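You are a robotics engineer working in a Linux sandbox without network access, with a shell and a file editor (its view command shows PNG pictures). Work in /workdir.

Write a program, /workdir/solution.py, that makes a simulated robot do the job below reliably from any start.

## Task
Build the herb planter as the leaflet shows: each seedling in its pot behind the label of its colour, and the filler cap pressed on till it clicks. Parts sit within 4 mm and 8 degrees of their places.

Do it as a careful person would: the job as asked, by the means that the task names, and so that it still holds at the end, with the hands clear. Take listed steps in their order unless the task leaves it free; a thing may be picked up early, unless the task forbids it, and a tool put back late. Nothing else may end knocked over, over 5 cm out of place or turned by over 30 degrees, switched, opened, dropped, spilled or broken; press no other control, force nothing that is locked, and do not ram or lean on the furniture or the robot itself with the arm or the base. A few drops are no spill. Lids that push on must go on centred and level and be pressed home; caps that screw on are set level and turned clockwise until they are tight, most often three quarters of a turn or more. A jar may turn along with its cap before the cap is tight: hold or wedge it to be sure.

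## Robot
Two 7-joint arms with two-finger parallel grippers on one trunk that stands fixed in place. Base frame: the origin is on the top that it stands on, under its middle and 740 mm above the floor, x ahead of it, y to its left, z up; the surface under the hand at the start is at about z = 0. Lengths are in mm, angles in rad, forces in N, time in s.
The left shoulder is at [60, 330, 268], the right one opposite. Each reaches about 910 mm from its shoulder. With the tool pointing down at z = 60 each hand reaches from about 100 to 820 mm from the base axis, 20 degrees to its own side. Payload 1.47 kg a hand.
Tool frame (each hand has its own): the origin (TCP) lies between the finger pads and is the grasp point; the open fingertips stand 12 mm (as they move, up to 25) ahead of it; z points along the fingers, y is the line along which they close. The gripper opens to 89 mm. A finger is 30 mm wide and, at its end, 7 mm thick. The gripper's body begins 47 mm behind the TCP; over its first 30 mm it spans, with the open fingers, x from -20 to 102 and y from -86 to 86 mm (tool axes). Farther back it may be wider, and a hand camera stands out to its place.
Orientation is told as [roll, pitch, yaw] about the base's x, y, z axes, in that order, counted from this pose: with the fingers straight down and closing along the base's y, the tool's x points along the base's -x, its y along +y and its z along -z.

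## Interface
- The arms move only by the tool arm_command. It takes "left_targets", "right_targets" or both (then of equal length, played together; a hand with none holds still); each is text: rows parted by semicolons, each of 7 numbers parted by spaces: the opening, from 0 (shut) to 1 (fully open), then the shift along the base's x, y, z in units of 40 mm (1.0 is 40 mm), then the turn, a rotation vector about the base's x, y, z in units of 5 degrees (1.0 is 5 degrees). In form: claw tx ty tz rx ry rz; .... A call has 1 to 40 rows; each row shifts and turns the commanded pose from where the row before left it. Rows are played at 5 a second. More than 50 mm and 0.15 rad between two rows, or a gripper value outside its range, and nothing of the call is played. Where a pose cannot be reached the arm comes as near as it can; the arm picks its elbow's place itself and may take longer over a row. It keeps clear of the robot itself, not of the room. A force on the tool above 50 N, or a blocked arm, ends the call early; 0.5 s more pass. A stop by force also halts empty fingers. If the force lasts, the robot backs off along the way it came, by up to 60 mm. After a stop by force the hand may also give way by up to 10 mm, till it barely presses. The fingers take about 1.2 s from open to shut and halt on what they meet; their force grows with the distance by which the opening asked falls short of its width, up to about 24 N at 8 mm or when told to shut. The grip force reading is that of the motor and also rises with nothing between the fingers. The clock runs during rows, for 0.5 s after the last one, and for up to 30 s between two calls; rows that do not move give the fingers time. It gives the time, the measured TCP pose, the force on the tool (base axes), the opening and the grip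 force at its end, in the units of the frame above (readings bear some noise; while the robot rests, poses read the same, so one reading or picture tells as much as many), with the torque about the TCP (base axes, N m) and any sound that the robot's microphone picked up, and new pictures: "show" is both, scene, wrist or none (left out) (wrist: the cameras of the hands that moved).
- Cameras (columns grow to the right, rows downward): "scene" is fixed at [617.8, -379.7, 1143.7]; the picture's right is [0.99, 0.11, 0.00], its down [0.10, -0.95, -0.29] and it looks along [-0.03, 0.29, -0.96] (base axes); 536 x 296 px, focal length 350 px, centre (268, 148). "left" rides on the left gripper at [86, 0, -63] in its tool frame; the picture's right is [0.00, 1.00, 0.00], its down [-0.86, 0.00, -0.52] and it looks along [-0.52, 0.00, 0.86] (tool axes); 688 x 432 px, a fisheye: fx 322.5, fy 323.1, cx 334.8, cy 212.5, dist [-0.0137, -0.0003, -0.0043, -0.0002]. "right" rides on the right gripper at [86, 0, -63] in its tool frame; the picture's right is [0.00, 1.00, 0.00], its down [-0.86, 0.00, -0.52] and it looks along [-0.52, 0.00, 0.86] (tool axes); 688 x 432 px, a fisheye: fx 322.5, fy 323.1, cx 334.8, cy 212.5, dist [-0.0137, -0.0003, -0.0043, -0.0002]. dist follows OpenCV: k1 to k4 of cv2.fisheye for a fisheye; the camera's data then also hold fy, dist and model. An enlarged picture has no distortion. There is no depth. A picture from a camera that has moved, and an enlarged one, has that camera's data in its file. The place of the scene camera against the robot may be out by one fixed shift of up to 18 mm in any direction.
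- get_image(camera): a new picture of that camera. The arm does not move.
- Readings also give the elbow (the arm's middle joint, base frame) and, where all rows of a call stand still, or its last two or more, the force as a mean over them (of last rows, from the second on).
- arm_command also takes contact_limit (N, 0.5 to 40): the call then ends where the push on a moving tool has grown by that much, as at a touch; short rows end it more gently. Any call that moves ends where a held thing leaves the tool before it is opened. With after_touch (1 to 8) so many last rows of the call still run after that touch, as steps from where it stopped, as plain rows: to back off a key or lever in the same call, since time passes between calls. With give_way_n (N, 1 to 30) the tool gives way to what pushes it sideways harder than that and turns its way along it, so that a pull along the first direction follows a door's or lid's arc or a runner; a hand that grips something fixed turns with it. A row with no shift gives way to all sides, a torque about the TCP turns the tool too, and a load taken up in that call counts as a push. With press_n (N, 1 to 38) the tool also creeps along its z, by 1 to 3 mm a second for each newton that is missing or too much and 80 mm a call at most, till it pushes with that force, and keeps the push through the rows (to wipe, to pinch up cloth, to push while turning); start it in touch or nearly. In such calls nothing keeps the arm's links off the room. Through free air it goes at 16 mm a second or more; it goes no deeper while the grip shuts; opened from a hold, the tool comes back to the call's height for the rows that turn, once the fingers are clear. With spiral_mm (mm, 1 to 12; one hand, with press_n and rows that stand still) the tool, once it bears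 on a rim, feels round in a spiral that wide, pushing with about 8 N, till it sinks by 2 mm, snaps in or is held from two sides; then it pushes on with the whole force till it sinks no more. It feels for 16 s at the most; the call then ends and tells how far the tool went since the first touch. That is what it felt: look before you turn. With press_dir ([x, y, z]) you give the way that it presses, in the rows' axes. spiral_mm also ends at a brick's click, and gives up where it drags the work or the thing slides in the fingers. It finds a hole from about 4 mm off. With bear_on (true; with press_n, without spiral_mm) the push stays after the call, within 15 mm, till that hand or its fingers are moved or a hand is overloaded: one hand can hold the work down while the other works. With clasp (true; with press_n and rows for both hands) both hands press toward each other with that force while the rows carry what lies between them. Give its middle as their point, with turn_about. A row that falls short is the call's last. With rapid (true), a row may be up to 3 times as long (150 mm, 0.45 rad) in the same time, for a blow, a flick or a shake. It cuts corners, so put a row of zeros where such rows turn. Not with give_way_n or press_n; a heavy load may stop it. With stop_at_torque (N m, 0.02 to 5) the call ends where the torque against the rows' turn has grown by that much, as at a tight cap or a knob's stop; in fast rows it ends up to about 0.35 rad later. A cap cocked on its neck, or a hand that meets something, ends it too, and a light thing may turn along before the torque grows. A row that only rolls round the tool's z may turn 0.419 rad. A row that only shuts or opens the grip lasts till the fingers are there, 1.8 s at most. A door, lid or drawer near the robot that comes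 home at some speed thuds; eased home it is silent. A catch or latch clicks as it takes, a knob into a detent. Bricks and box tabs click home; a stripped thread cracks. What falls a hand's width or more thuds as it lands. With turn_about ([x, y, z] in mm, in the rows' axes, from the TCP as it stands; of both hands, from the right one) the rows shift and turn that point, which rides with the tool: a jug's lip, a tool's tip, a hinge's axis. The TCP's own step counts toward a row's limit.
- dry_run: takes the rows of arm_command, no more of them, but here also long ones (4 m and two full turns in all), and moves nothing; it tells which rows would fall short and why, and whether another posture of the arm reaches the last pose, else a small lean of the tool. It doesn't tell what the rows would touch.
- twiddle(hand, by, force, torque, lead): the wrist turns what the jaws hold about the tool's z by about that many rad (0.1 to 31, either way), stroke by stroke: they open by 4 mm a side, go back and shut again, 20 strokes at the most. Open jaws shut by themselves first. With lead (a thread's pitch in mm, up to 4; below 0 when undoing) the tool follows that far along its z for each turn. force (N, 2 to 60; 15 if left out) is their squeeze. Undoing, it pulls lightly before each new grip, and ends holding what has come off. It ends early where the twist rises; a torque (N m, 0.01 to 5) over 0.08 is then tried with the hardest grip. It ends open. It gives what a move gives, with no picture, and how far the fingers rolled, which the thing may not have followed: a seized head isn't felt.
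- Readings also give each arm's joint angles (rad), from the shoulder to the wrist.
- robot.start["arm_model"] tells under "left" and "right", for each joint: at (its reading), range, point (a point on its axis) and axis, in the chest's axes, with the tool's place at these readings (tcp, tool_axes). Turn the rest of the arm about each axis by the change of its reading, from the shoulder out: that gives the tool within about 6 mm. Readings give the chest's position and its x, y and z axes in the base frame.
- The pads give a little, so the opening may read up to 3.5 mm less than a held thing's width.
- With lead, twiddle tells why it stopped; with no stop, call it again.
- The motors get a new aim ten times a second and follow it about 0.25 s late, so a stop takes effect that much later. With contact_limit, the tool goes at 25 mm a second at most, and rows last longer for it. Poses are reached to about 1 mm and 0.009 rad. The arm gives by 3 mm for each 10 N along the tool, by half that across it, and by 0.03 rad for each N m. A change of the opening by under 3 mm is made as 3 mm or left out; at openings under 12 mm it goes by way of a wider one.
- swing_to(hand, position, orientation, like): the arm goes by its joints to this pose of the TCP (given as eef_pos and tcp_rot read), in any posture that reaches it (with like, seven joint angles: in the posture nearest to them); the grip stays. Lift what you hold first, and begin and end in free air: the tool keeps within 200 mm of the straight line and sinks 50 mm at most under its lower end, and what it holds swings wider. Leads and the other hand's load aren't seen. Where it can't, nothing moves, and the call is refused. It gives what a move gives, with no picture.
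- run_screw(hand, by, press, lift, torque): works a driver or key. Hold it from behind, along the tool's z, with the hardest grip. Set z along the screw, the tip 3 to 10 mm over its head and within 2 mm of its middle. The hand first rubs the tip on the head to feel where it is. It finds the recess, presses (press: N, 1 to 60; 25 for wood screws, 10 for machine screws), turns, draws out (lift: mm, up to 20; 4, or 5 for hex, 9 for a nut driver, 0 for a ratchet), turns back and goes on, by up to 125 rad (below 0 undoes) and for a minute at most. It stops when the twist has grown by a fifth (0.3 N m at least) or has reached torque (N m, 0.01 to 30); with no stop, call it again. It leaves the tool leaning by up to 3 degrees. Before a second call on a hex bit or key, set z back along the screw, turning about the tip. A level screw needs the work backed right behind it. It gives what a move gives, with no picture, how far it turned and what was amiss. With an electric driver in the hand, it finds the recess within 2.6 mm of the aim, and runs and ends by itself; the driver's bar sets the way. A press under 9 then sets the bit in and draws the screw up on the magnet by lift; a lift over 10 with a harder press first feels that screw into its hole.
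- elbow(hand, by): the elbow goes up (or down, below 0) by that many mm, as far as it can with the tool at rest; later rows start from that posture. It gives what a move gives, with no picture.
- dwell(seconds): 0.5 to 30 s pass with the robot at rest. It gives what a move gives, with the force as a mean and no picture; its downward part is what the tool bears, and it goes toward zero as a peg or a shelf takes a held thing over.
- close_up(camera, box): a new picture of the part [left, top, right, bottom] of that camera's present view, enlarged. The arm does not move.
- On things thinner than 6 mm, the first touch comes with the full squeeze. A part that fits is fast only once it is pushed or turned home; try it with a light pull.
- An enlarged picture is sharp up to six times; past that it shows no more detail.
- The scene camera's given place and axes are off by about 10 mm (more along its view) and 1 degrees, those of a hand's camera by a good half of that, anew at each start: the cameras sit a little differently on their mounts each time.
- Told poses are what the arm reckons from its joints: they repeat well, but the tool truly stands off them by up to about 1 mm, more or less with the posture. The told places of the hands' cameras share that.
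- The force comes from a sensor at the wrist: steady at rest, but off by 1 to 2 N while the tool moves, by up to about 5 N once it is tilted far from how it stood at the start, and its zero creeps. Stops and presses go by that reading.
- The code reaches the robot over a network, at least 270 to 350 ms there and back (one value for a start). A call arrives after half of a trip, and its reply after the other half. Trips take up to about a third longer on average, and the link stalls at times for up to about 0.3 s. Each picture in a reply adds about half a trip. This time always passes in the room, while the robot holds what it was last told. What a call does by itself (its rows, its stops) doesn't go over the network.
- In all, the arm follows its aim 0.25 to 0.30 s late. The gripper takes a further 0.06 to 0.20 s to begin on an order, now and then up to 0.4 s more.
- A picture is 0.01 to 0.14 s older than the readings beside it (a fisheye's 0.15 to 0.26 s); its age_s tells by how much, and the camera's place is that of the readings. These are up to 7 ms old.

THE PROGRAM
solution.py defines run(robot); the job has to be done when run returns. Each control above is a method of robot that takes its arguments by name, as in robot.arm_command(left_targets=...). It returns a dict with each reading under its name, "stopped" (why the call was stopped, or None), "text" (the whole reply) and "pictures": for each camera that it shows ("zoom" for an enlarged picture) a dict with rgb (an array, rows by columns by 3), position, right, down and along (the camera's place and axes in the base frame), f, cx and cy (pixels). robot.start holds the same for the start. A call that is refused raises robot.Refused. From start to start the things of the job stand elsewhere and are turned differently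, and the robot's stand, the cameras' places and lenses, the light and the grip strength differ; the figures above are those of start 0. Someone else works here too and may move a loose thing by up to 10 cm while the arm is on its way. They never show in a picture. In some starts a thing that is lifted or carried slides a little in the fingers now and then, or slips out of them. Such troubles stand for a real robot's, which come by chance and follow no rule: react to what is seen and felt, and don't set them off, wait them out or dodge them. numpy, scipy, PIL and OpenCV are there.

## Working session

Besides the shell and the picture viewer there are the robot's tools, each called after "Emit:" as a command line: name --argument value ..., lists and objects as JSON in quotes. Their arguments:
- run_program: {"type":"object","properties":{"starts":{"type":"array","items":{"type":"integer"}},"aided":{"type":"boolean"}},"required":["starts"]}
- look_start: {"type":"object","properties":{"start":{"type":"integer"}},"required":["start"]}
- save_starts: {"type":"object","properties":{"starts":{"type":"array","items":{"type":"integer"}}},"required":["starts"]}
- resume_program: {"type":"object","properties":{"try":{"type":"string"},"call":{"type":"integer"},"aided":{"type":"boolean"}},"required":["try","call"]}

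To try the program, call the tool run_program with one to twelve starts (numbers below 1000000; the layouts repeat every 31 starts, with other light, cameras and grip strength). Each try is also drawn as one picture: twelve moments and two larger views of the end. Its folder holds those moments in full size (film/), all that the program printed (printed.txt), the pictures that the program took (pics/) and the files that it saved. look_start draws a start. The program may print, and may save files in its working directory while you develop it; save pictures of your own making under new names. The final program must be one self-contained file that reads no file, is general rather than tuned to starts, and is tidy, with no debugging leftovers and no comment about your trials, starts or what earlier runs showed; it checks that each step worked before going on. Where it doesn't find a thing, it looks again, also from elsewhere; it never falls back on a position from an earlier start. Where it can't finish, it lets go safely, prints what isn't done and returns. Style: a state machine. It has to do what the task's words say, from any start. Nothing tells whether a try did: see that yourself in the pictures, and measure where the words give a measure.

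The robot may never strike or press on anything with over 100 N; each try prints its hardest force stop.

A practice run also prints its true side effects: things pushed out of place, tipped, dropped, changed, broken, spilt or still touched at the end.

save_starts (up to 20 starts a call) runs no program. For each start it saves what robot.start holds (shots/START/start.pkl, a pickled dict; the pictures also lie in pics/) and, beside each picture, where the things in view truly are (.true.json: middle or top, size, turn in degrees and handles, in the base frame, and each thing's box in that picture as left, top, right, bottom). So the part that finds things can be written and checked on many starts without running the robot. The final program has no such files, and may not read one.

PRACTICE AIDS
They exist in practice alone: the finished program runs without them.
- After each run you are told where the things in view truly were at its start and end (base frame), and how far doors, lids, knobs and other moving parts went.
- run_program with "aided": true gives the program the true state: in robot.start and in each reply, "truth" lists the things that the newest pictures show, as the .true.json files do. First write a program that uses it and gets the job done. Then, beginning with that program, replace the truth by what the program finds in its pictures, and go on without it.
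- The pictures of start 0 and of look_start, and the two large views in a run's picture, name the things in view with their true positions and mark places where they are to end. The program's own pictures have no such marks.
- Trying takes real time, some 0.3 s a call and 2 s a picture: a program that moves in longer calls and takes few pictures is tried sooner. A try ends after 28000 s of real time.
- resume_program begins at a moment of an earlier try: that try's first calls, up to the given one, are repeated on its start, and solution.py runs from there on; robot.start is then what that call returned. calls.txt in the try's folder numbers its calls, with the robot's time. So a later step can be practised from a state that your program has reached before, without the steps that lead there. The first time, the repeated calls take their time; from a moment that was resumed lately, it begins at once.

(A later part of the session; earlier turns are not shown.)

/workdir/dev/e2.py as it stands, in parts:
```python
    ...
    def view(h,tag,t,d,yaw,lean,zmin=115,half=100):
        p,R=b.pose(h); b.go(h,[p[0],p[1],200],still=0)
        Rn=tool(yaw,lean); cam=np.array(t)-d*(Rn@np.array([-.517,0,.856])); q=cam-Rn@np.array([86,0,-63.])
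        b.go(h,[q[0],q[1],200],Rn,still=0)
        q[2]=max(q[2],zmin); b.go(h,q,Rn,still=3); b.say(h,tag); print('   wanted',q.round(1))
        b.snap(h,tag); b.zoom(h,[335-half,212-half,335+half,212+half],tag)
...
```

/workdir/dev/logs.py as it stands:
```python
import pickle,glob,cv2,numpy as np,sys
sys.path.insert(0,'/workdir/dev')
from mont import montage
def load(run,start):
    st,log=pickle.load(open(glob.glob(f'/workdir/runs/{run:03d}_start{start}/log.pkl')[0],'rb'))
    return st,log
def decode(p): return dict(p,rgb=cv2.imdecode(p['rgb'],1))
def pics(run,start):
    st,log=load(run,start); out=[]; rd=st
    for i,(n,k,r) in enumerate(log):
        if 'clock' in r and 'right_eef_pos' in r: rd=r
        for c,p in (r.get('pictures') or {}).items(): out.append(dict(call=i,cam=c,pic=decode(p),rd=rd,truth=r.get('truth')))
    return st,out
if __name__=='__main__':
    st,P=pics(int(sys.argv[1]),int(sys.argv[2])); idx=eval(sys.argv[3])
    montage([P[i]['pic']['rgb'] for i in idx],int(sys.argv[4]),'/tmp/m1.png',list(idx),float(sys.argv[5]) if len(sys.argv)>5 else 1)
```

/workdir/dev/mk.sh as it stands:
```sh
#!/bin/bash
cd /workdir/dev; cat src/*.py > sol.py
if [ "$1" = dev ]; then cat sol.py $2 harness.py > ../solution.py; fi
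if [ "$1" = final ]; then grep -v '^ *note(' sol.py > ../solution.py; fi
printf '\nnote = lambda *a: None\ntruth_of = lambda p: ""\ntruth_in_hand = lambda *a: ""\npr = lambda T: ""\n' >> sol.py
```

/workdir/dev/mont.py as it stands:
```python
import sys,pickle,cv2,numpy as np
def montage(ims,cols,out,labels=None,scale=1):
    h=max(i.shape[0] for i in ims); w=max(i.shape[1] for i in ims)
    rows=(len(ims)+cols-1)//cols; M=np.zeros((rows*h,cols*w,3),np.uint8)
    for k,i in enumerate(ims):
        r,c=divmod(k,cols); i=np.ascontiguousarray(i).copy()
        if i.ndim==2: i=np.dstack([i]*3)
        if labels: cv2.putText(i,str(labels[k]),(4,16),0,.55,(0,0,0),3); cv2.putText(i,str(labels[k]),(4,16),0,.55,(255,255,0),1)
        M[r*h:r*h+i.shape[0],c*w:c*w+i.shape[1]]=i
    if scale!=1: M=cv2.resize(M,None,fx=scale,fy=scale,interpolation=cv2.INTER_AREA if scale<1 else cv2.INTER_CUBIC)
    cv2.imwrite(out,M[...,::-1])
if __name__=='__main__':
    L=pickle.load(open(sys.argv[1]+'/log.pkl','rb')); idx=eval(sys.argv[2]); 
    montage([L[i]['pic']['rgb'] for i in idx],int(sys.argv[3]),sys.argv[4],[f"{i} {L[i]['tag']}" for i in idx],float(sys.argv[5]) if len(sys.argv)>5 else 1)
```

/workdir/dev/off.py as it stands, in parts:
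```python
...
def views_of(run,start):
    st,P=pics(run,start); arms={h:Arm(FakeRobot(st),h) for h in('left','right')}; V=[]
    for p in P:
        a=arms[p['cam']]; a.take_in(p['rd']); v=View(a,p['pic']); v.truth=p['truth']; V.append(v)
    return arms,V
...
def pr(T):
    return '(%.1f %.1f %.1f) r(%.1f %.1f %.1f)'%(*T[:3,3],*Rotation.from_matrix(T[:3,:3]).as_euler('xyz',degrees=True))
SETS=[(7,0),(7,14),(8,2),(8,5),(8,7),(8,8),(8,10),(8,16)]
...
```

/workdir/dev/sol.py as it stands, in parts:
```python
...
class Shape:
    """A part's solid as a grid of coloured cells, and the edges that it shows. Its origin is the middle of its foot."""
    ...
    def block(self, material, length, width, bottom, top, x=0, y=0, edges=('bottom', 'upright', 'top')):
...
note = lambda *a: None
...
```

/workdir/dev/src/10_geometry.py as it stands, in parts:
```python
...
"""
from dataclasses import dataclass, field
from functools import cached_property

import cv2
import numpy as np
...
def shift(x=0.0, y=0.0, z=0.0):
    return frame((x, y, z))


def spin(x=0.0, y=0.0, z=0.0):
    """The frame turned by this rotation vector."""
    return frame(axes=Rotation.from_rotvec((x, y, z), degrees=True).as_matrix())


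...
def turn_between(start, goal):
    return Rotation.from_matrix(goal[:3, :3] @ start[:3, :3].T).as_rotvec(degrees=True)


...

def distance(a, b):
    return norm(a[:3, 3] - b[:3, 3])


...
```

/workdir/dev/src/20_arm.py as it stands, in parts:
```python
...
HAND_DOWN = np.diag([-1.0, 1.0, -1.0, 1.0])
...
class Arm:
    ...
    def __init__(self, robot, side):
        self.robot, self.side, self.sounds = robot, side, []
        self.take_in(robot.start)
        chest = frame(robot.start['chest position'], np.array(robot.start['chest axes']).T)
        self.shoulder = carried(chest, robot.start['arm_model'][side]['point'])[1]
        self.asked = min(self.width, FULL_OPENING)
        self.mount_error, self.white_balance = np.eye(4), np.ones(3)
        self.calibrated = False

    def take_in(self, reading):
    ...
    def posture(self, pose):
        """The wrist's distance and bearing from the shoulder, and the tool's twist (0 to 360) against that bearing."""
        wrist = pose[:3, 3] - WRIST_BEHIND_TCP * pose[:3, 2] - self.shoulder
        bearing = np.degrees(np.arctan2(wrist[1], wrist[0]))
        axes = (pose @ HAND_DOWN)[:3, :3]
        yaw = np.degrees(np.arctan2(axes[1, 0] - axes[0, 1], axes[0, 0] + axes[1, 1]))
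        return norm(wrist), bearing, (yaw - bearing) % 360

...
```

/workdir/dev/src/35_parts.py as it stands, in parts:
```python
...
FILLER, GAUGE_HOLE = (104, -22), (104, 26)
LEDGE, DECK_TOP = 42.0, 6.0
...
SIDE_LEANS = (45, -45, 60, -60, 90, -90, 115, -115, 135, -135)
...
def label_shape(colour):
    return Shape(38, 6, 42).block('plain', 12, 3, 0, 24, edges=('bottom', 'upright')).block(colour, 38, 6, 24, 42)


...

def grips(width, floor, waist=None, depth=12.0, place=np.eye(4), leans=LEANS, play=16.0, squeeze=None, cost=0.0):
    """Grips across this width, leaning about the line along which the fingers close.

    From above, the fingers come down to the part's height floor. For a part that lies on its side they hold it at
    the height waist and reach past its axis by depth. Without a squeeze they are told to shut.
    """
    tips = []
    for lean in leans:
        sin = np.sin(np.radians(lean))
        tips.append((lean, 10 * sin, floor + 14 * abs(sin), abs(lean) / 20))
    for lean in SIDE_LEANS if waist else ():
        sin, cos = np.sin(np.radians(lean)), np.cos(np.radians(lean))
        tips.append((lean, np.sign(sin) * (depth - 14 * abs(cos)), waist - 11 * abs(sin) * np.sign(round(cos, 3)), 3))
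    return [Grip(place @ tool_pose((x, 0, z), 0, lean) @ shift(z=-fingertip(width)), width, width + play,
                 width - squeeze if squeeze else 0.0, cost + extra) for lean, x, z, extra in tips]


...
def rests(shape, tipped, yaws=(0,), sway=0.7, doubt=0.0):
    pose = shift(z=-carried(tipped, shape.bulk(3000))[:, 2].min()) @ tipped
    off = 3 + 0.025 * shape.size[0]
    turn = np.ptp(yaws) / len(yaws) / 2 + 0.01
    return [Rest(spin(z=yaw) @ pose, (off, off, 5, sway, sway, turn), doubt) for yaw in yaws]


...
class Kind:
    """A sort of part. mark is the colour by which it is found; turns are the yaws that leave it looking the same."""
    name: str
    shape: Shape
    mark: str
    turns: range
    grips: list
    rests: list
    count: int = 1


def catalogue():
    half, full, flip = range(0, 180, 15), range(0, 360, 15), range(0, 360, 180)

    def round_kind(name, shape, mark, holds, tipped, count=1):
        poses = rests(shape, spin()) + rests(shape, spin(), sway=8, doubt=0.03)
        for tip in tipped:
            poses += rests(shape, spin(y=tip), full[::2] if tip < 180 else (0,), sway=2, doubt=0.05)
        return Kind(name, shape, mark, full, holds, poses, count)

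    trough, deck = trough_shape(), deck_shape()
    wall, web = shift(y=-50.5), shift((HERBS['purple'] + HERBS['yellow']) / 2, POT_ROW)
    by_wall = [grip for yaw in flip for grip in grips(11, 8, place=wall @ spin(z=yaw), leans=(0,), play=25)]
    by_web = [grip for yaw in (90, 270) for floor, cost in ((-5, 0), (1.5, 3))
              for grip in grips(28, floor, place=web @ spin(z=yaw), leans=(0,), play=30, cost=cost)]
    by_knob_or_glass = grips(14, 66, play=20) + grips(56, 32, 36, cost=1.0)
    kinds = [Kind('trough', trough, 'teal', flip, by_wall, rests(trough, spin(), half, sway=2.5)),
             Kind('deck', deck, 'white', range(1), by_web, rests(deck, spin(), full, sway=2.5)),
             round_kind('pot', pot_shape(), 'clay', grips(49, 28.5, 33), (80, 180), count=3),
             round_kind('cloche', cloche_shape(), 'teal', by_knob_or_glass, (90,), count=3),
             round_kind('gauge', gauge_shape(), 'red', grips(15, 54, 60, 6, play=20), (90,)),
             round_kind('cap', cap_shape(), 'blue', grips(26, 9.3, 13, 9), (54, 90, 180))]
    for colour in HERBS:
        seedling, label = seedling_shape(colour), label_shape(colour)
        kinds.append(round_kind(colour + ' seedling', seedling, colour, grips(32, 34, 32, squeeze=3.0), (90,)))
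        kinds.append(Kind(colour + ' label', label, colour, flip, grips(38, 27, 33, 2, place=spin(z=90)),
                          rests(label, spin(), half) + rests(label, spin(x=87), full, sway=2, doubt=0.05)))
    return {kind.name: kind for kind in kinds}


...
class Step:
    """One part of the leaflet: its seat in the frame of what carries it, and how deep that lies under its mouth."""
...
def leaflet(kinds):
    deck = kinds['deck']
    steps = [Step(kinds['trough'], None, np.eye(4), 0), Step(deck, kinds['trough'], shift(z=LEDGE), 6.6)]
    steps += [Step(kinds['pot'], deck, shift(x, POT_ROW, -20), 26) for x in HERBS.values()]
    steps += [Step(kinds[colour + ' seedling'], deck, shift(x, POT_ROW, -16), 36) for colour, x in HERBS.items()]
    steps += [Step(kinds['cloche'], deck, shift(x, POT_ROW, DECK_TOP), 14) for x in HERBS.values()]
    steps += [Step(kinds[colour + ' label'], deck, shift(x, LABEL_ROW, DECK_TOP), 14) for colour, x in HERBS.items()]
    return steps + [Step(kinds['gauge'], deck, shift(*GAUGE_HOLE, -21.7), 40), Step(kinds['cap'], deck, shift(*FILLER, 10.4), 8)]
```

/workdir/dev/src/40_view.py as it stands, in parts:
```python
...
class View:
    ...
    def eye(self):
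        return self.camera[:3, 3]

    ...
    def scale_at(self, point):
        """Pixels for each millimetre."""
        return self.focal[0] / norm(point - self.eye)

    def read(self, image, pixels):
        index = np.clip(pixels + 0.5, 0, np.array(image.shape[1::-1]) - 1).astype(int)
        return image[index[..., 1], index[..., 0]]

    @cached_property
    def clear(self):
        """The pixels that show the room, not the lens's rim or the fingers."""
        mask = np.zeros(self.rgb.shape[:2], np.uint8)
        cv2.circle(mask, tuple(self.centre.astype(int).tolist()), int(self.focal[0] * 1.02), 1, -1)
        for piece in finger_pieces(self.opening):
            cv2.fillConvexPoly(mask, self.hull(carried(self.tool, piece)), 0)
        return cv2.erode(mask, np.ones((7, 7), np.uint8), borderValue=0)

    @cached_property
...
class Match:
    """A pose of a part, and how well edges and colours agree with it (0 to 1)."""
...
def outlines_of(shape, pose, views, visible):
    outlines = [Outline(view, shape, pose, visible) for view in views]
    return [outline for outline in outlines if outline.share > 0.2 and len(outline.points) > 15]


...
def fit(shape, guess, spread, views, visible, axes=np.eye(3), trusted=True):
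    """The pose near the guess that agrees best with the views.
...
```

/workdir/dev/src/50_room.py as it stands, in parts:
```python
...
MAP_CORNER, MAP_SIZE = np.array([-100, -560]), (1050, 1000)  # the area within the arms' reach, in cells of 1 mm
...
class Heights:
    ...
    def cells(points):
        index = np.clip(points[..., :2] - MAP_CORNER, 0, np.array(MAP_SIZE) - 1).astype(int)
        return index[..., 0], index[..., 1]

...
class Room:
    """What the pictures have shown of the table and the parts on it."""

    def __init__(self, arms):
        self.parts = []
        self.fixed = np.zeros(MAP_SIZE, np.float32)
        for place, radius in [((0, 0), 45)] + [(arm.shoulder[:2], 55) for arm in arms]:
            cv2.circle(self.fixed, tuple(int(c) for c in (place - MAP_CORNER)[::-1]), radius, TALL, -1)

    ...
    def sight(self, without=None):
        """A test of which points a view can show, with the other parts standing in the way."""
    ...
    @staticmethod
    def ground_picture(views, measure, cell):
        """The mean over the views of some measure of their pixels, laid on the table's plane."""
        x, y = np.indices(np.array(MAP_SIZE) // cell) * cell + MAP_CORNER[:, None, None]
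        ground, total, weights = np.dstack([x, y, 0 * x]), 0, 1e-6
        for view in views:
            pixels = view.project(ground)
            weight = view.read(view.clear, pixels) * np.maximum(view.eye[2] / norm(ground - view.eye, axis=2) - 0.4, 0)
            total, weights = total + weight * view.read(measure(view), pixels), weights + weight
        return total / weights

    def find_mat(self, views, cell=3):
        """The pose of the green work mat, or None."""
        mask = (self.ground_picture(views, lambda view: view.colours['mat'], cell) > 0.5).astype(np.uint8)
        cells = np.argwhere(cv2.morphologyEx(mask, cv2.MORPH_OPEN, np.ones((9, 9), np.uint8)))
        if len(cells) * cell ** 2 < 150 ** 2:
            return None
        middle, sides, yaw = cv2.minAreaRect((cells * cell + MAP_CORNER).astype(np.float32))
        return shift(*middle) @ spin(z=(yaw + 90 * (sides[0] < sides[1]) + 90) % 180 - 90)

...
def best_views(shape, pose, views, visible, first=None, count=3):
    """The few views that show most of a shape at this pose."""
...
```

View /tmp/m1.png

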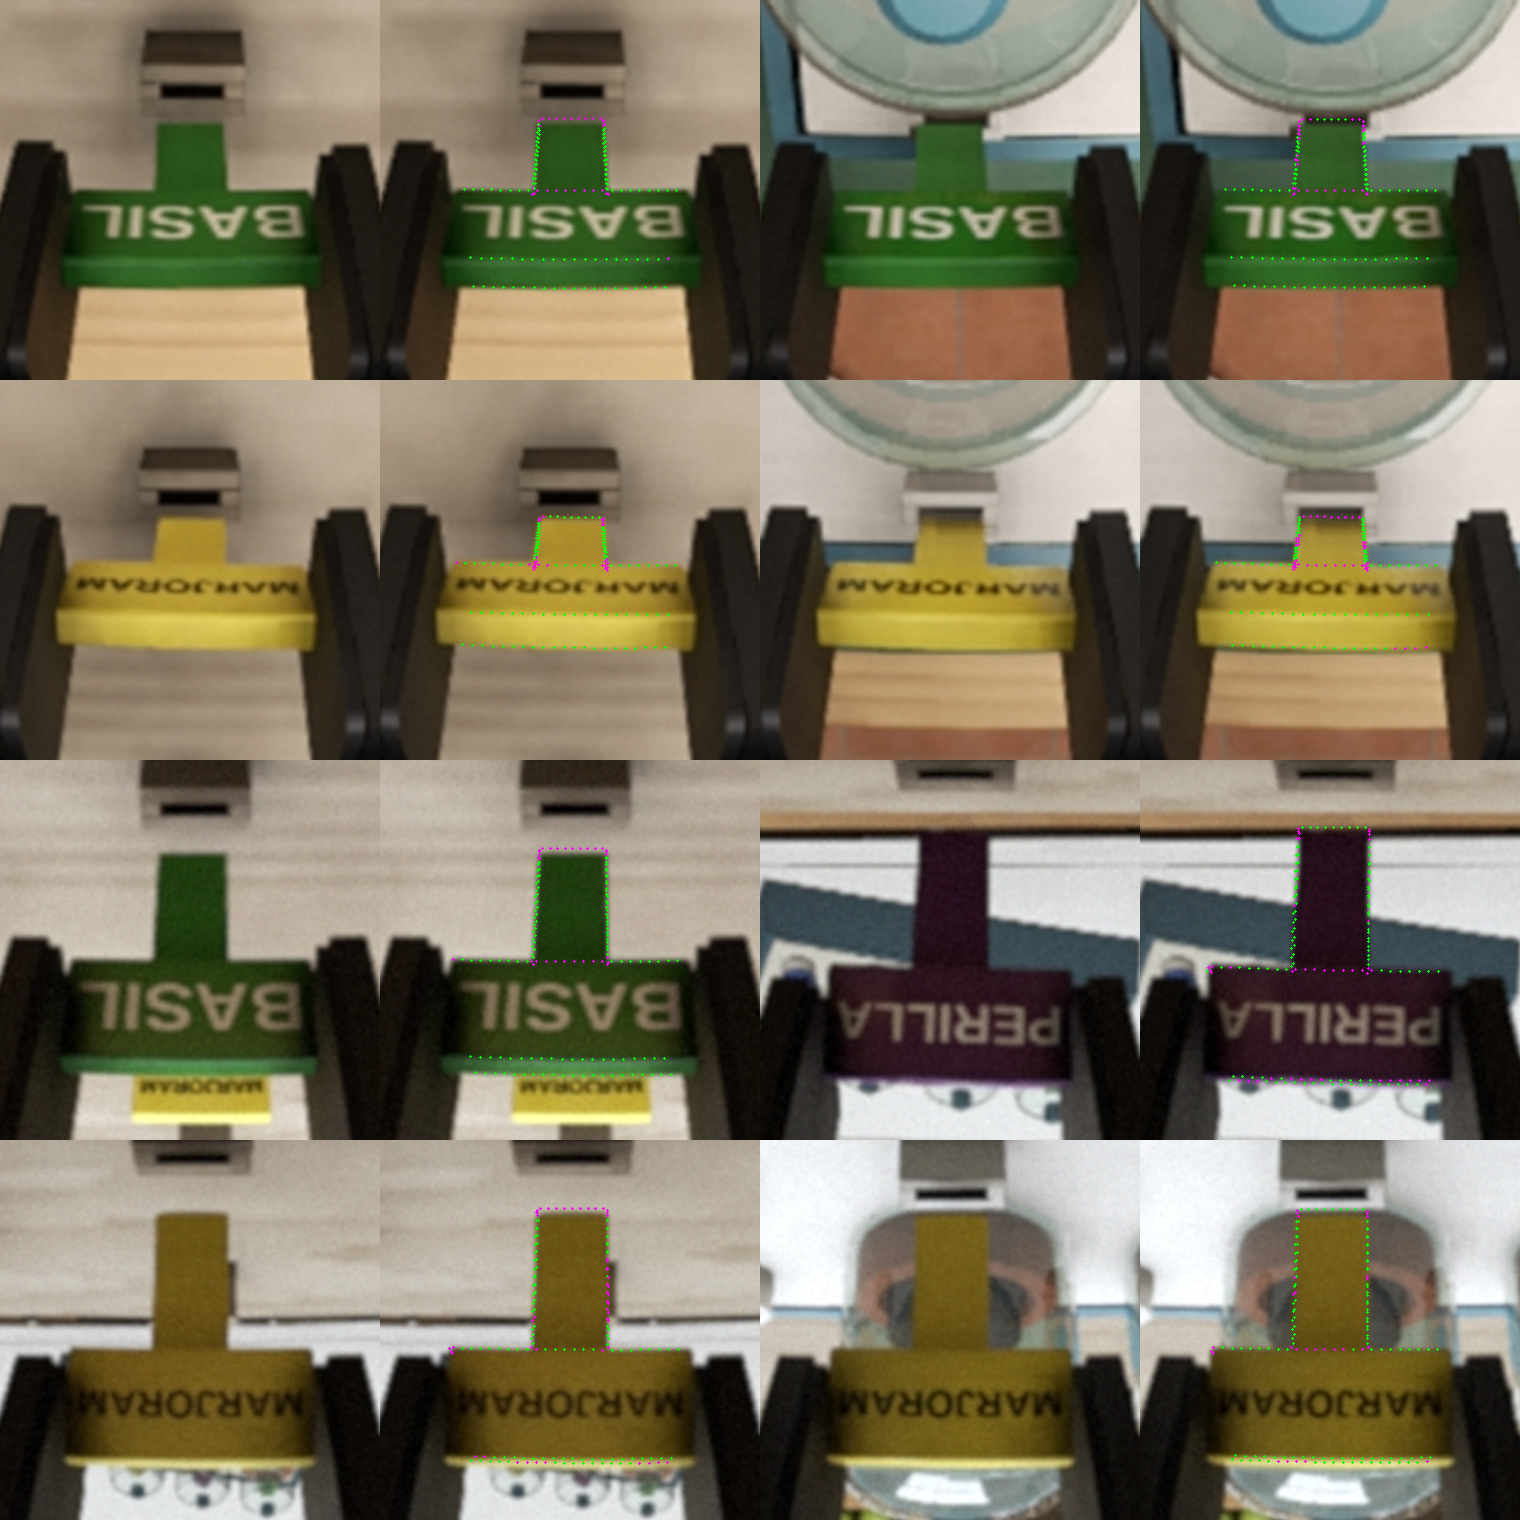

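```bash
cd /workdir/dev && for s in 11 2; do echo == $s; awk '/plan gauge/{f=1} f' ../runs/010_start$s/trace.txt | grep -v '> ' | grep -v 'planter\|in hand' | cut -c1-200 | tail -42; done; grep -h 'insert early' ../runs/010_start*/trace.txt | awk '{print $(NF-2),$NF}' | tr '\n' ';'
```

```text
== 11
[371  745s p127] check (1.6 0.3 0.6) r(0.1 -0.5 -0.0) E0.61 C0.60 truth [529.0, -258.0, 58.0] yaw 0.0 tilt 0
[372  745s p127] plan cap [765. -73.  20.] cost 1.7 w 26 take (760.2 -73.4 48.4) r(0.1 19.9 -180.0) leave (524.9 -301.9 89.3) r(0.2 19.0 135.0) [0] 46
[373  751s p127] travel [760.18 -73.42 133.45] top 170.4899703884989 off 0.5453145045014045 None [264.0, -147.0, 384.9]
[374  751s p128] look (764.6 -73.9 10.4) r(0.1 0.4 -0.0) E0.87 C0.94 truth [765.0, -74.0, 20.0] yaw 0.0 tilt 0
[376  754s p129] look (764.0 -74.1 9.3) r(0.2 0.8 0.0) E0.81 C0.95 truth [765.0, -74.0, 20.0] yaw 0.0 tilt 0
[376  754s p129] both (764.1 -74.0 9.5) r(0.2 0.8 -0.0)
[378  758s p129] descend 23.9 left -0.5 F [-0.2 -0.1 -0.1]  None
[379  760s p129] shut 26.0 27.8 F [-0.2  0.  -0.1] off [ 0.07 -0.44 -0.44]
[380  760s p130] held (-0.2 -0.0 0.0) r(0.0 0.2 0.0) E0.74 C0.94 TRUE-est [ 1.1 -0.2 -0.7] tilt 0/1
[384  767s p132] miss [ -0.28   0.9  -10.26] askew 0.7
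[386  770s p133] miss [ 0.07 -0.28 -0.78] askew 1.2
[388  775s p133] descend 15.1 left 5.8 F [-0.7  0.2  0.8] stopped in row 8 (right hand): the force on the tool changed by as muc None
[389  782s p133] spiral [-1.47  1.79  3.13] [ 0.4 -0.7  0.9] stopped in row 5 (right hand): it sank and bears again, or is held from two sides; the commanded pose is now the measured one [2.793, -4.36
[389  782s p133] insert early 0.0 short 3.1
[392  786s p134] miss [-0.54  1.54 -9.36] askew 0.2
[394  788s p135] miss [-0.31 -0.17  0.21] askew 0.4
[396  793s p135] descend 15.0 left 6.2 F [-0.8  0.   1. ] stopped in row 8 (right hand): the force on the tool changed by as muc None
[397  801s p135] spiral [ 2.51 -0.32  3.58] [-1.1 -0.6  1.2] stopped in row 5 (right hand): it sank and bears again, or is held from two sides; the commanded pose is now the measured one [2.967, -4.18
[397  801s p135] insert early 0.0 short 3.6
[400  805s p136] miss [ 1.57 -0.02 -9.14] askew 0.3
[402  807s p137] miss [-0.23 -0.17 -0.56] askew 0.3
[404  812s p137] descend 14.8 left 6.6 F [-0.6 -0.4  1. ] stopped in row 7 (right hand): the force on the tool changed by as muc None
[405  819s p137] spiral [-2.53 -0.67  4.13] [ 1.3 -0.3  0.7] stopped in row 5 (right hand): it sank and bears again, or is held from two sides; the commanded pose is now the measured one 2.967, -4.363
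[405  819s p137] insert early 0.0 short 4.1
[408  822s p138] miss [-1.74 -0.41 -9.78] askew 0.3
[410  825s p139] miss [ 0.27 -0.45  0.1 ] askew 0.3
[412  830s p139] descend 15.5 left 7.1 F [-0.7  0.   1.3] stopped in row 8 (right hand): the force on the tool changed by as muc None
[413  837s p139] spiral [ 0.2  -1.01  3.27] [ 1.7 -0.1 -1.1] stopped in row 5 (right hand): it sank and bears again, or is held from two sides; the commanded pose is now the measured one ] | the right
[413  837s p139] insert early 0.0 short 3.3
[416  840s p140] SLID
[416  840s p140] miss [-0.26  1.48 -7.8 ] askew 5.5
[418  842s p141] SLID
[418  842s p141] miss [-0.34  1.71 -1.83] askew 4.2
[420  845s p142] SLID
[420  845s p142] miss [-0.44  2.58  1.22] askew 2.8
[422  847s p143] miss [0.17 2.27 1.96] askew 1.0
[424  852s p143] descend 15.4 left 9.9 F [ 0.6 -0.6 -1.2] stopped in row 6 (right hand): the force on the tool changed by as muc None
[425  860s p143] spiral [-0.26 -5.36  0.33] [ 0.1 -0.8  0.2] stopped in row 5 (right hand): it sank and bears again, or is held from two sides; the commanded pose is now the measured one 2.967, -3.84]
[425  860s p143] insert early 0.0 short 0.3
[428  864s p144] check (-1.1 0.3 0.5) r(-0.9 0.9 -0.0) E0.80 C0.93 truth [527.0, -306.0, 62.0] yaw -43.0 tilt 0
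[431  872s p144] descend 12 left 6.5 F [-0.7 -0.3  0.4] stopped in row 6 (right hand): the force on the tool changed by as muc None
[433  876s p144] calls 433 clock 876.2 cpu 99
== 2
[368  766s p125] plan gauge [766.  25.  48.] cost 1.9 w 15 take (758.1 22.7 93.0) r(-0.7 30.4 -165.3) leave (525.1 -256.4 103.9) r(0.3 30.2 -164.6) [0] 57
[369  775s p125] travel [758.13  22.73 178.51] top 178.5081429245692 off 2.024545715835048 None [293.9, -235.1, 425.9]
[370  775s p126] look (768.2 24.3 9.7) r(-0.4 -1.9 -0.0) E0.62 C0.53 truth [765.0, 26.0, 48.0] yaw 0.0 tilt 0
[372  777s p127] look (766.7 23.9 9.7) r(-0.9 -0.9 -0.1) E0.64 C0.67 truth [765.0, 26.0, 48.0] yaw 0.0 tilt 0
[372  777s p127] both (766.4 23.2 9.5) r(-1.4 -0.7 -0.1)
[374  783s p127] descend 35.5 left 0.1 F [ 0.8 -0.8  0.8]  None
[375  784s p127] shut 14.7 27.5 F [ 0.5 -0.4  0.9] off [-1.22  0.36  0.33]
[376  784s p128] held (-0.1 0.3 -0.3) r(0.2 0.0 0.1) E0.46 C0.66 TRUE-est [-0.3 -1.8 -0.8] tilt 0/2
[379  792s p129] travel [ 524.64 -256.56  158.2 ] top 158.20180934534616 off 2.18185035889596 None [72.8, -311.1, 565.0]
[380  792s p130] miss [  0.93  -0.61 -10.43] askew 0.2
[382  795s p131] miss [0.03 0.29 0.54] askew 0.4
[384  803s p131] descend 47.0 left 1.2 F [ 0.9 -0.5  2.2]  None
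[384  803s p131] insert early 0.0 short -1.3
[387  807s p132] search deck 1 []
[387  807s p132] check (0.3 -0.5 0.7) r(-0.6 -0.1 0.0) E0.64 C0.43 truth [532.0, -254.0, 58.0] yaw 2.0 tilt 0
[388  807s p132] plan cap [766. -75.  20.] cost 1.6 w 26 take (762.0 -77.5 48.0) r(0.0 19.9 -150.0) leave (531.6 -307.3 90.9) r(0.2 19.4 -104.6) [0] 46
[390  814s p133] look (765.3 -75.2 10.7) r(-0.4 0.6 -0.0) E0.77 C0.95 truth [765.0, -74.0, 20.0] yaw 0.0 tilt 0
[392  817s p134] look (765.4 -75.5 10.4) r(-0.7 0.8 -0.0) E0.75 C0.96 truth [765.0, -74.0, 20.0] yaw 0.0 tilt 0
[392  817s p134] both (765.3 -75.5 10.4) r(-0.8 0.8 -0.0)
[394  822s p134] descend 23.0 left 0.3 F [ 0.8 -0.5  0.4]  None
[395  824s p134] shut 25.5 28.1 F [ 0.5 -0.5  0.4] off [-0.67  0.45 -0.1 ]
[396  824s p135] held (-0.5 0.3 -0.4) r(0.0 0.2 0.0) E0.69 C0.95 TRUE-est [ 0.5 -1.2 -0. ] tilt 0/1
[400  831s p137] miss [ 0.31 -0.22 -8.97] askew 0.2
[402  833s p138] miss [ 0.17 -0.26  0.35] askew 0.5
[404  838s p138] descend 15.1 left 5.5 F [ 0.6 -0.3  0.5] stopped in row 8 (right hand): the force on the tool changed by as muc None
[405  849s p138] spiral [-0.93 -3.91 -1.35] [ 0.3 -2.3  1.1] stopped in row 5 (right hand): it sank and bears again, or is held from two sides; the commanded pose is now the measured one -2.269] | the
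[405  849s p138] insert early 0.0 short -1.4
[408  853s p139] check (-0.7 0.2 -1.0) r(-0.7 1.7 -0.0) E0.73 C0.93 truth [533.0, -306.0, 63.0] yaw 46.0 tilt 0
[411  863s p139] descend 12 left 5.4 F [0.3 0.1 0.9] stopped in row 7 (right hand): the force on the tool changed by as muc None
[412  865s p139] press 10 [ 0.81 -0.62  1.5 ] [-2.2 -0.3  8.9] []
[413  867s p139] press 18 [ 1.01 -0.62  1.3 ] [-6.8 -1.2 18.2] []
[414  869s p139] press 26 [ 1.61 -0.52  0.3 ] [-9.1 -1.7 24.4] ['snap']
[416  873s p139] calls 416 clock 873.1 cpu 113
0.0 -0.6;0.0 0.3;0.0 -0.0;0.0 0.4;0.9 0.8;2.0 -0.5;2.3 0.5;0.0 0.8;0.0 1.2;0.0 1.1;0.0 -4.0;0.0 -1.9;0.0 -1.4;0.0 -1.8;0.0 -1.8;0.0 3.1;0.0 3.6;0.0 4.1;0.0 3.3;0.0 0.3;0.0 -0.1;0.0 0.1;0.0 -2.5;0.0 -0.3;2.3 0.8;1.9 0.6;1.8 -0.3;0.0 2.5;0.0 -3.6;0.0 1.6;0.0 0.2;0.0 -0.5;0.0 -0.5;0.0 -0.4;0.0 -1.3;0.0 -1.4;0.0 -0.4;0.0 -1.2;0.0 -0.5;0.0 0.2;1.3 -0.5;2.1 -0.0;1.9 -0.8;0.0 -2.7;0.0 1.3;
```

```bash
cd /workdir/dev && grep -h 'planter' ../runs/010_start{11,2}/trace.txt | grep -o 'p[0-9]*\] planter.*' | awk '{print $1,$(NF-1)}' | tr '\n' ' '; python logs.py 10 2 "[129,130,131,136,137,138]" 3 0.8
```

```text
p23] E0.65 p24] E0.69 p25] E0.74 p30] E0.84 p31] E0.86 p32] E0.84 p37] E0.78 p38] E0.78 p39] E0.80 p45] E0.73 p46] E0.74 p47] E0.80 p52] E0.86 p53] E0.86 p54] E0.82 p59] E0.66 p60] E0.72 p61] E0.76 p66] E0.77 p67] E0.77 p68] E0.68 p73] E0.76 p74] E0.81 p75] E0.75 p80] E0.67 p81] E0.70 p82] E0.68 p87] E0.74 p88] E0.75 p89] E0.72 p94] E0.61 p95] E0.63 p96] E0.66 p101] E0.57 p102] E0.60 p103] E0.61 p104] E0.72 p105] E0.57 p111] E0.68 p112] E0.69 p113] E0.67 p118] E0.71 p119] E0.66 p120] E0.74 p125] E0.74 p126] E0.75 p127] E0.78 p132] E0.84 p133] E0.84 p134] E0.86 p135] E0.81 p136] E0.82 p137] E0.81 p138] E0.85 p139] E0.83 p140] E0.69 p141] E0.68 p142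] E0.54 p143] E0.58 p144] E0.66 p23] E0.60 p24] E0.60 p25] E0.75 p30] E0.83 p31] E0.82 p32] E0.81 p38] E0.77 p39] E0.77 p40] E0.76 p47] E0.69 p48] E0.71 p49] E0.73 p54] E0.79 p55] E0.80 p56] E0.70 p61] E0.71 p62] E0.72 p63] E0.64 p68] E0.60 p69] E0.67 p70] E0.57 p75] E0.62 p76] E0.68 p77] E0.59 p82] E0.67 p83] E0.68 p84] E0.69 p85] E0.62 p86] E0.66 p92] E0.80 p93] E0.83 p94] E0.74 p95] E0.65 p100] E0.68 p101] E0.70 p102] E0.68 p103] E0.64 p108] E0.66 p109] E0.67 p110] E0.61 p115] E0.69 p116] E0.67 p117] E0.65 p118] E0.66 p123] E0.64 p124] E0.65 p125] E0.64 p130] E0.70 p131] E0.68 p132] E0.00 p137] E0.67 p138] E0.65 p139] E0.71 
```

View /tmp/m1.png

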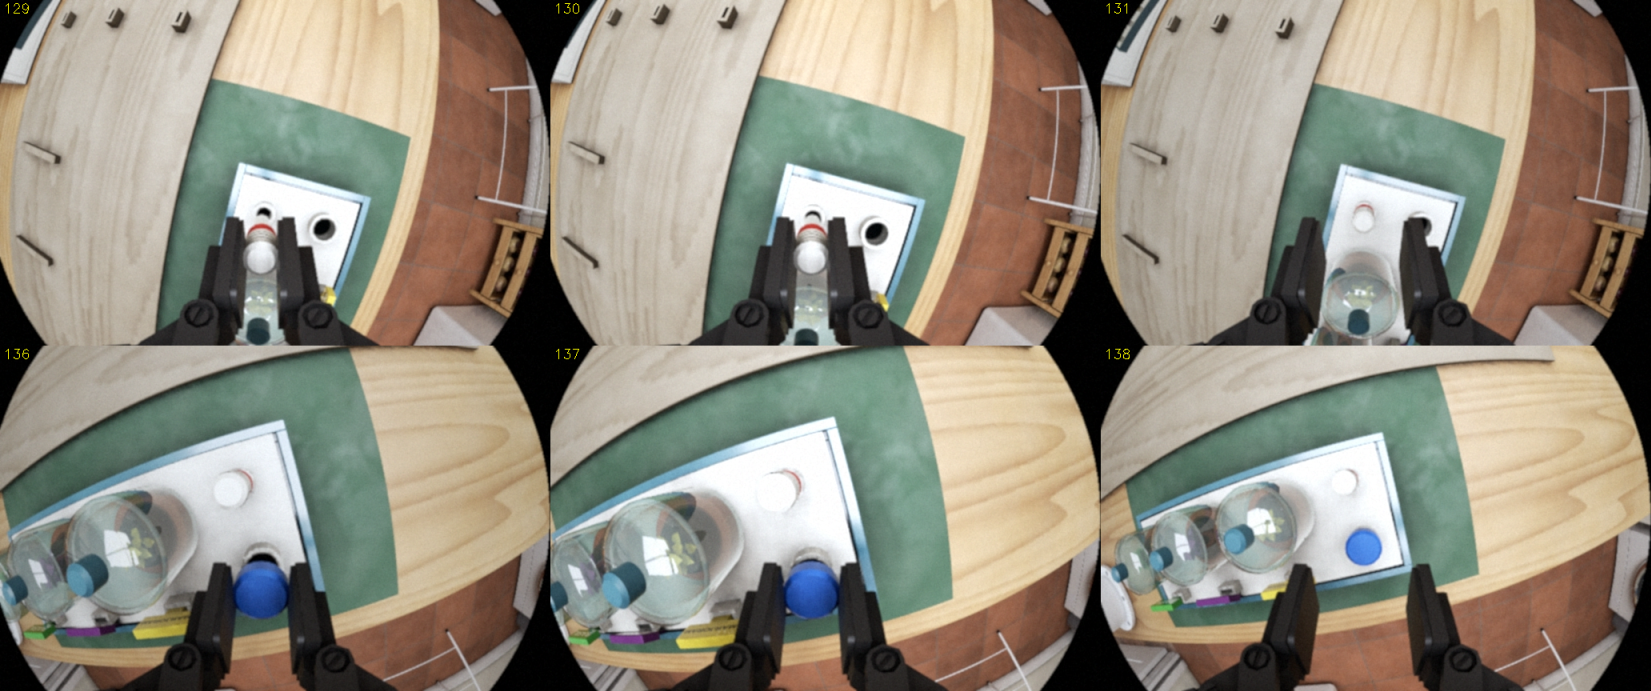

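```bash
cd /workdir/dev && cp -r src src_v1 && python - <<'EOF'
import re
def sub(f,a,b,n=1):
    s=open('src/'+f).read(); assert s.count(a)>=1,(f,a); assert n==0 or s.count(a)==n,(f,a,s.count(a)); open('src/'+f,'w').write(s.replace(a,b))
sub('10_geometry.py','import dataclass, field','import dataclass')
sub('10_geometry.py','''def distance(a, b):''','''def yaw_of(pose):
    return np.degrees(np.arctan2(pose[1, 0] - pose[0, 1], pose[0, 0] + pose[1, 1]))


def levelled(pose, height):
    """The pose stood upright at this height."""
    return shift(*pose[:2, 3], height) @ spin(z=yaw_of(pose))


def distance(a, b):''')
sub('20_arm.py','''        self.calibrated = False
''','')
sub('20_arm.py','''        axes = (pose @ HAND_DOWN)[:3, :3]
        yaw = np.degrees(np.arctan2(axes[1, 0] - axes[0, 1], axes[0, 0] + axes[1, 1]))
        return norm(wrist), bearing, (yaw - bearing) % 360''','''        return norm(wrist), bearing, (yaw_of(pose @ HAND_DOWN) - bearing) % 360''')
# parts
sub('35_parts.py','''    return Shape(38, 6, 42).block('plain', 12, 3, 0, 24, edges=('bottom', 'upright')).block(colour, 38, 6, 24, 42)''',
'''    shape = Shape(38, 6, 42).block('plain', 12, 3, 0.7, 24.7, edges=('bottom', 'upright'))
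    return shape.block(colour, 37.8, 5.6, 24.7, 42)''')
sub('35_parts.py','def grips(width, floor, waist=None, depth','def grips(width, floor, waists=(), depth')
sub('35_parts.py','''    From above, the fingers come down to the part's height floor. For a part that lies on its side they hold it at
    the height waist and reach past its axis by depth. Without a squeeze they are told to shut.''','''    From above, the fingers come down to the part's height floor. A part that lies on its side they hold at one of
    the heights waists, reaching past its axis by depth. Without a squeeze they are told to shut.''')
sub('35_parts.py','''    for lean in SIDE_LEANS if waist else ():
''','''    for waist, lean in product(waists, SIDE_LEANS):
''')
sub('10_geometry.py','from functools import cached_property\n','from functools import cached_property\nfrom itertools import product\n')
sub('35_parts.py','grips(56, 32, 36, cost=1.0)','grips(56, 32, (36, 14), cost=1.0)')
sub('35_parts.py','grips(49, 28.5, 33)','grips(49, 28.5, (33,))')
sub('35_parts.py','grips(15, 54, 60, 6, play=20)','grips(15, 54, (60,), 6, play=20)')
sub('35_parts.py','grips(26, 9.3, 13, 9)','grips(26, 9.3, (13,), 9)')
sub('35_parts.py','grips(32, 34, 32, squeeze=3.0)','grips(32, 34, (32,), squeeze=3.0)')
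sub('35_parts.py','grips(38, 27, 33, 2, place','grips(38, 27, (33,), 2, place')
sub('35_parts.py','''    return steps + [Step(kinds['gauge'], deck, shift(*GAUGE_HOLE, -21.7), 40), Step(kinds['cap'], deck, shift(*FILLER, 10.4), 8)]''',
'''    steps += [Step(kinds['gauge'], deck, shift(*GAUGE_HOLE, -21.7), 40)]
    return steps + [Step(kinds['cap'], deck, shift(*FILLER, 10.4), 9)]''')
sub('35_parts.py',"Kind('deck', deck, 'white', range(1), by_web, rests(deck, spin(), full, sway=2.5))","Kind('deck', deck, 'white', range(1), by_web, [])")
sub('35_parts.py','''    rests: list
    count: int = 1
''','''    rests: list
    count: int = 1

    def nearest_turn(self, pose, other):
        """Of the poses that look the same as this one, that which is turned least from the other."""
        return min((pose @ spin(z=turn) for turn in self.turns), key=lambda turned: norm(turn_between(turned, other)))
''')
# view
sub('40_view.py','''    return [outline for outline in outlines if outline.share > 0.2 and len(outline.points) > 15]''',
'''    return [outline for outline in outlines if len(outline.points) > (15 if outline.share > 0.2 else 50)]''')
sub('40_view.py','''    @cached_property
    def beyond_load(self):''','''    @cached_property
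    def beyond_load(self):''')
# room
sub('50_room.py','''    def __init__(self, arms):
        self.parts = []
''','''    def __init__(self, arms):
        self.parts = []
''')
sub('50_room.py','''    def ground_picture(views, measure, cell):
        """The mean over the views of some measure of their pixels, laid on the table's plane."""
        x, y = np.indices(np.array(MAP_SIZE) // cell) * cell + MAP_CORNER[:, None, None]
        ground, total, weights = np.dstack([x, y, 0 * x]), 0, 1e-6
''','''    def ground_picture(views, measure, cell, height=0):
        """The mean over the views of some measure of their pixels, laid on a level plane."""
        x, y = np.indices(np.array(MAP_SIZE) // cell) * cell + MAP_CORNER[:, None, None]
        ground, total, weights = np.dstack([x, y, 0 * x + height]), 0, 1e-6
''')
sub('50_room.py','''    def find_mat(self, views, cell=3):''','''    def find_deck(self, shape, views, visible, cell=3, height=16):
        """The best match for the deck, tried where its bright plate with the holes fits the table's picture best."""
        bright = self.ground_picture(views, lambda view: view.rgb.min(axis=2), cell, height + DECK_TOP)
        plate = np.pad(shape.cells[2:-2:cell, 2:-2:cell, 4] > 0, 4).astype(np.float32)
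        side, guesses = int(norm(bright.shape)), []
        for yaw in range(0, 360, 5):
            turned = shift(*(MAP_CORNER + np.array(MAP_SIZE) / 2)) @ spin(z=yaw) @ shift(-side * cell / 2, -side * cell / 2)
            index = np.c_[turned[:2, :2], (turned[:2, 3] - MAP_CORNER) / cell][::-1][:, [1, 0, 2]]
            image = cv2.warpAffine(bright.astype(np.float32), index, (side, side), flags=cv2.WARP_INVERSE_MAP | 1)
            _, likeness, _, corner = cv2.minMaxLoc(cv2.matchTemplate(image, plate, cv2.TM_CCOEFF))
            guesses.append((likeness, turned @ shift(*(corner[::-1] + np.array(plate.shape) / 2) * cell, height)))
        best, tried = Match(np.eye(4)), []
        for _, pose in sorted(guesses, key=lambda guess: -guess[0]):
            if len(tried) < 4 and all(distance(pose, other) + norm(turn_between(pose, other)) > 30 for other in tried):
                tried.append(pose)
                match = fit(shape, pose, (6, 6, 8, 2, 2, 3), best_views(shape, pose, views, visible), visible)
                note('deck guess', pr(pose), pr(match.pose), round(match.edges, 2), round(match.colours, 2))
                best = max(best, match, key=lambda m: m.edges)
        return best

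    def find_mat(self, views, cell=3):''')
EOF
./mk.sh && cat > d1.py <<'EOF'
from off import *
K=catalogue(); sol.note=print
for run,s in [(10,0),(10,11),(10,2),(10,7),(9,11),(9,7)]+SETS:
    arms,V=views_of(run,s); R=Room(arms.values()); t=time.time()
    print(run,s); m=R.find_deck(K['deck'].shape,V[:6],R.sight()); print('   ->',pr(m.pose),round(m.edges,2),round(time.time()-t,1))
EOF
python d1.py
```

```text
10 0
deck guess   0.56 0.71
deck guess   0.11 0.19
deck guess   0.22 0.43
deck guess   0.11 0.45
   -> (429.1 42.2 19.0) r(1.9 0.0 0.4) 0.56 2.4
10 11
deck guess   0.47 0.76
deck guess   0.06 0.25
deck guess   0.2 0.58
deck guess   0.12 0.14
   -> (431.5 41.4 14.5) r(-0.6 -0.5 -0.6) 0.47 2.0
10 2
deck guess   0.1 0.57
deck guess   0.45 0.87
deck guess   0.03 0.84
deck guess   0.08 0.84
   -> (428.9 36.6 20.8) r(-0.3 -0.2 -0.2) 0.45 2.5
10 7
deck guess   0.6 0.82
deck guess   0.04 0.14
deck guess   0.22 0.52
deck guess   0.13 0.29
   -> (427.3 45.1 14.8) r(1.1 0.1 0.5) 0.6 2.3
9 11
deck guess   0.51 0.76
deck guess   0.07 0.26
deck guess   0.2 0.57
deck guess   0.13 0.13
   -> (430.9 41.8 12.8) r(0.9 -0.6 -0.6) 0.51 2.1
9 7
deck guess   0.61 0.85
deck guess   0.05 0.14
deck guess   0.22 0.52
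deck guess   0.11 0.31
   -> (427.0 45.3 15.1) r(1.5 0.1 0.5) 0.61 2.3
7 0
deck guess   0.55 0.78
deck guess   0.1 0.2
deck guess   0.16 0.25
deck guess   0.1 0.31
   -> (429.2 42.5 19.6) r(2.2 0.4 0.2) 0.55 2.4
7 14
deck guess   0.14 0.18
deck guess   0.17 0.31
deck guess   0.61 0.72
deck guess   0.25 0.49
   -> (431.3 41.1 29.5) r(0.6 -0.3 0.1) 0.61 2.3
8 2
deck guess   0.09 0.53
deck guess   0.11 0.62
deck guess   0.41 0.86
deck guess   0.24 0.65
   -> (428.1 33.8 35.2) r(-2.6 -0.4 -0.1) 0.41 2.4
8 5
deck guess   0.38 0.82
deck guess   0.18 0.89
deck guess   0.14 0.28
deck guess   0.15 0.66
   -> (431.5 46.6 9.4) r(3.7 0.1 -0.1) 0.38 2.5
8 7
deck guess   0.42 0.68
deck guess   0.07 0.15
deck guess   0.14 0.67
deck guess   0.12 0.76
   -> (432.2 44.0 14.5) r(0.3 -0.9 -0.0) 0.42 2.7
8 8
deck guess   0.32 0.5
deck guess   0.09 0.19
deck guess   0.23 0.55
deck guess   0.17 0.29
   -> (429.4 40.5 12.9) r(-0.1 0.8 -0.1) 0.32 2.4
8 10
deck guess   0.44 0.76
deck guess   0.09 0.25
deck guess   0.13 0.58
deck guess   0.1 0.74
   -> (429.6 39.3 23.5) r(-0.0 -1.1 -0.6) 0.44 2.4
8 16
deck guess   0.12 0.19
deck guess   0.08 0.45
deck guess   0.15 0.63
deck guess   0.07 0.57
   -> (27.5 -369.8 30.9) r(-2.0 -0.1 45.3) 0.15 2.1
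```

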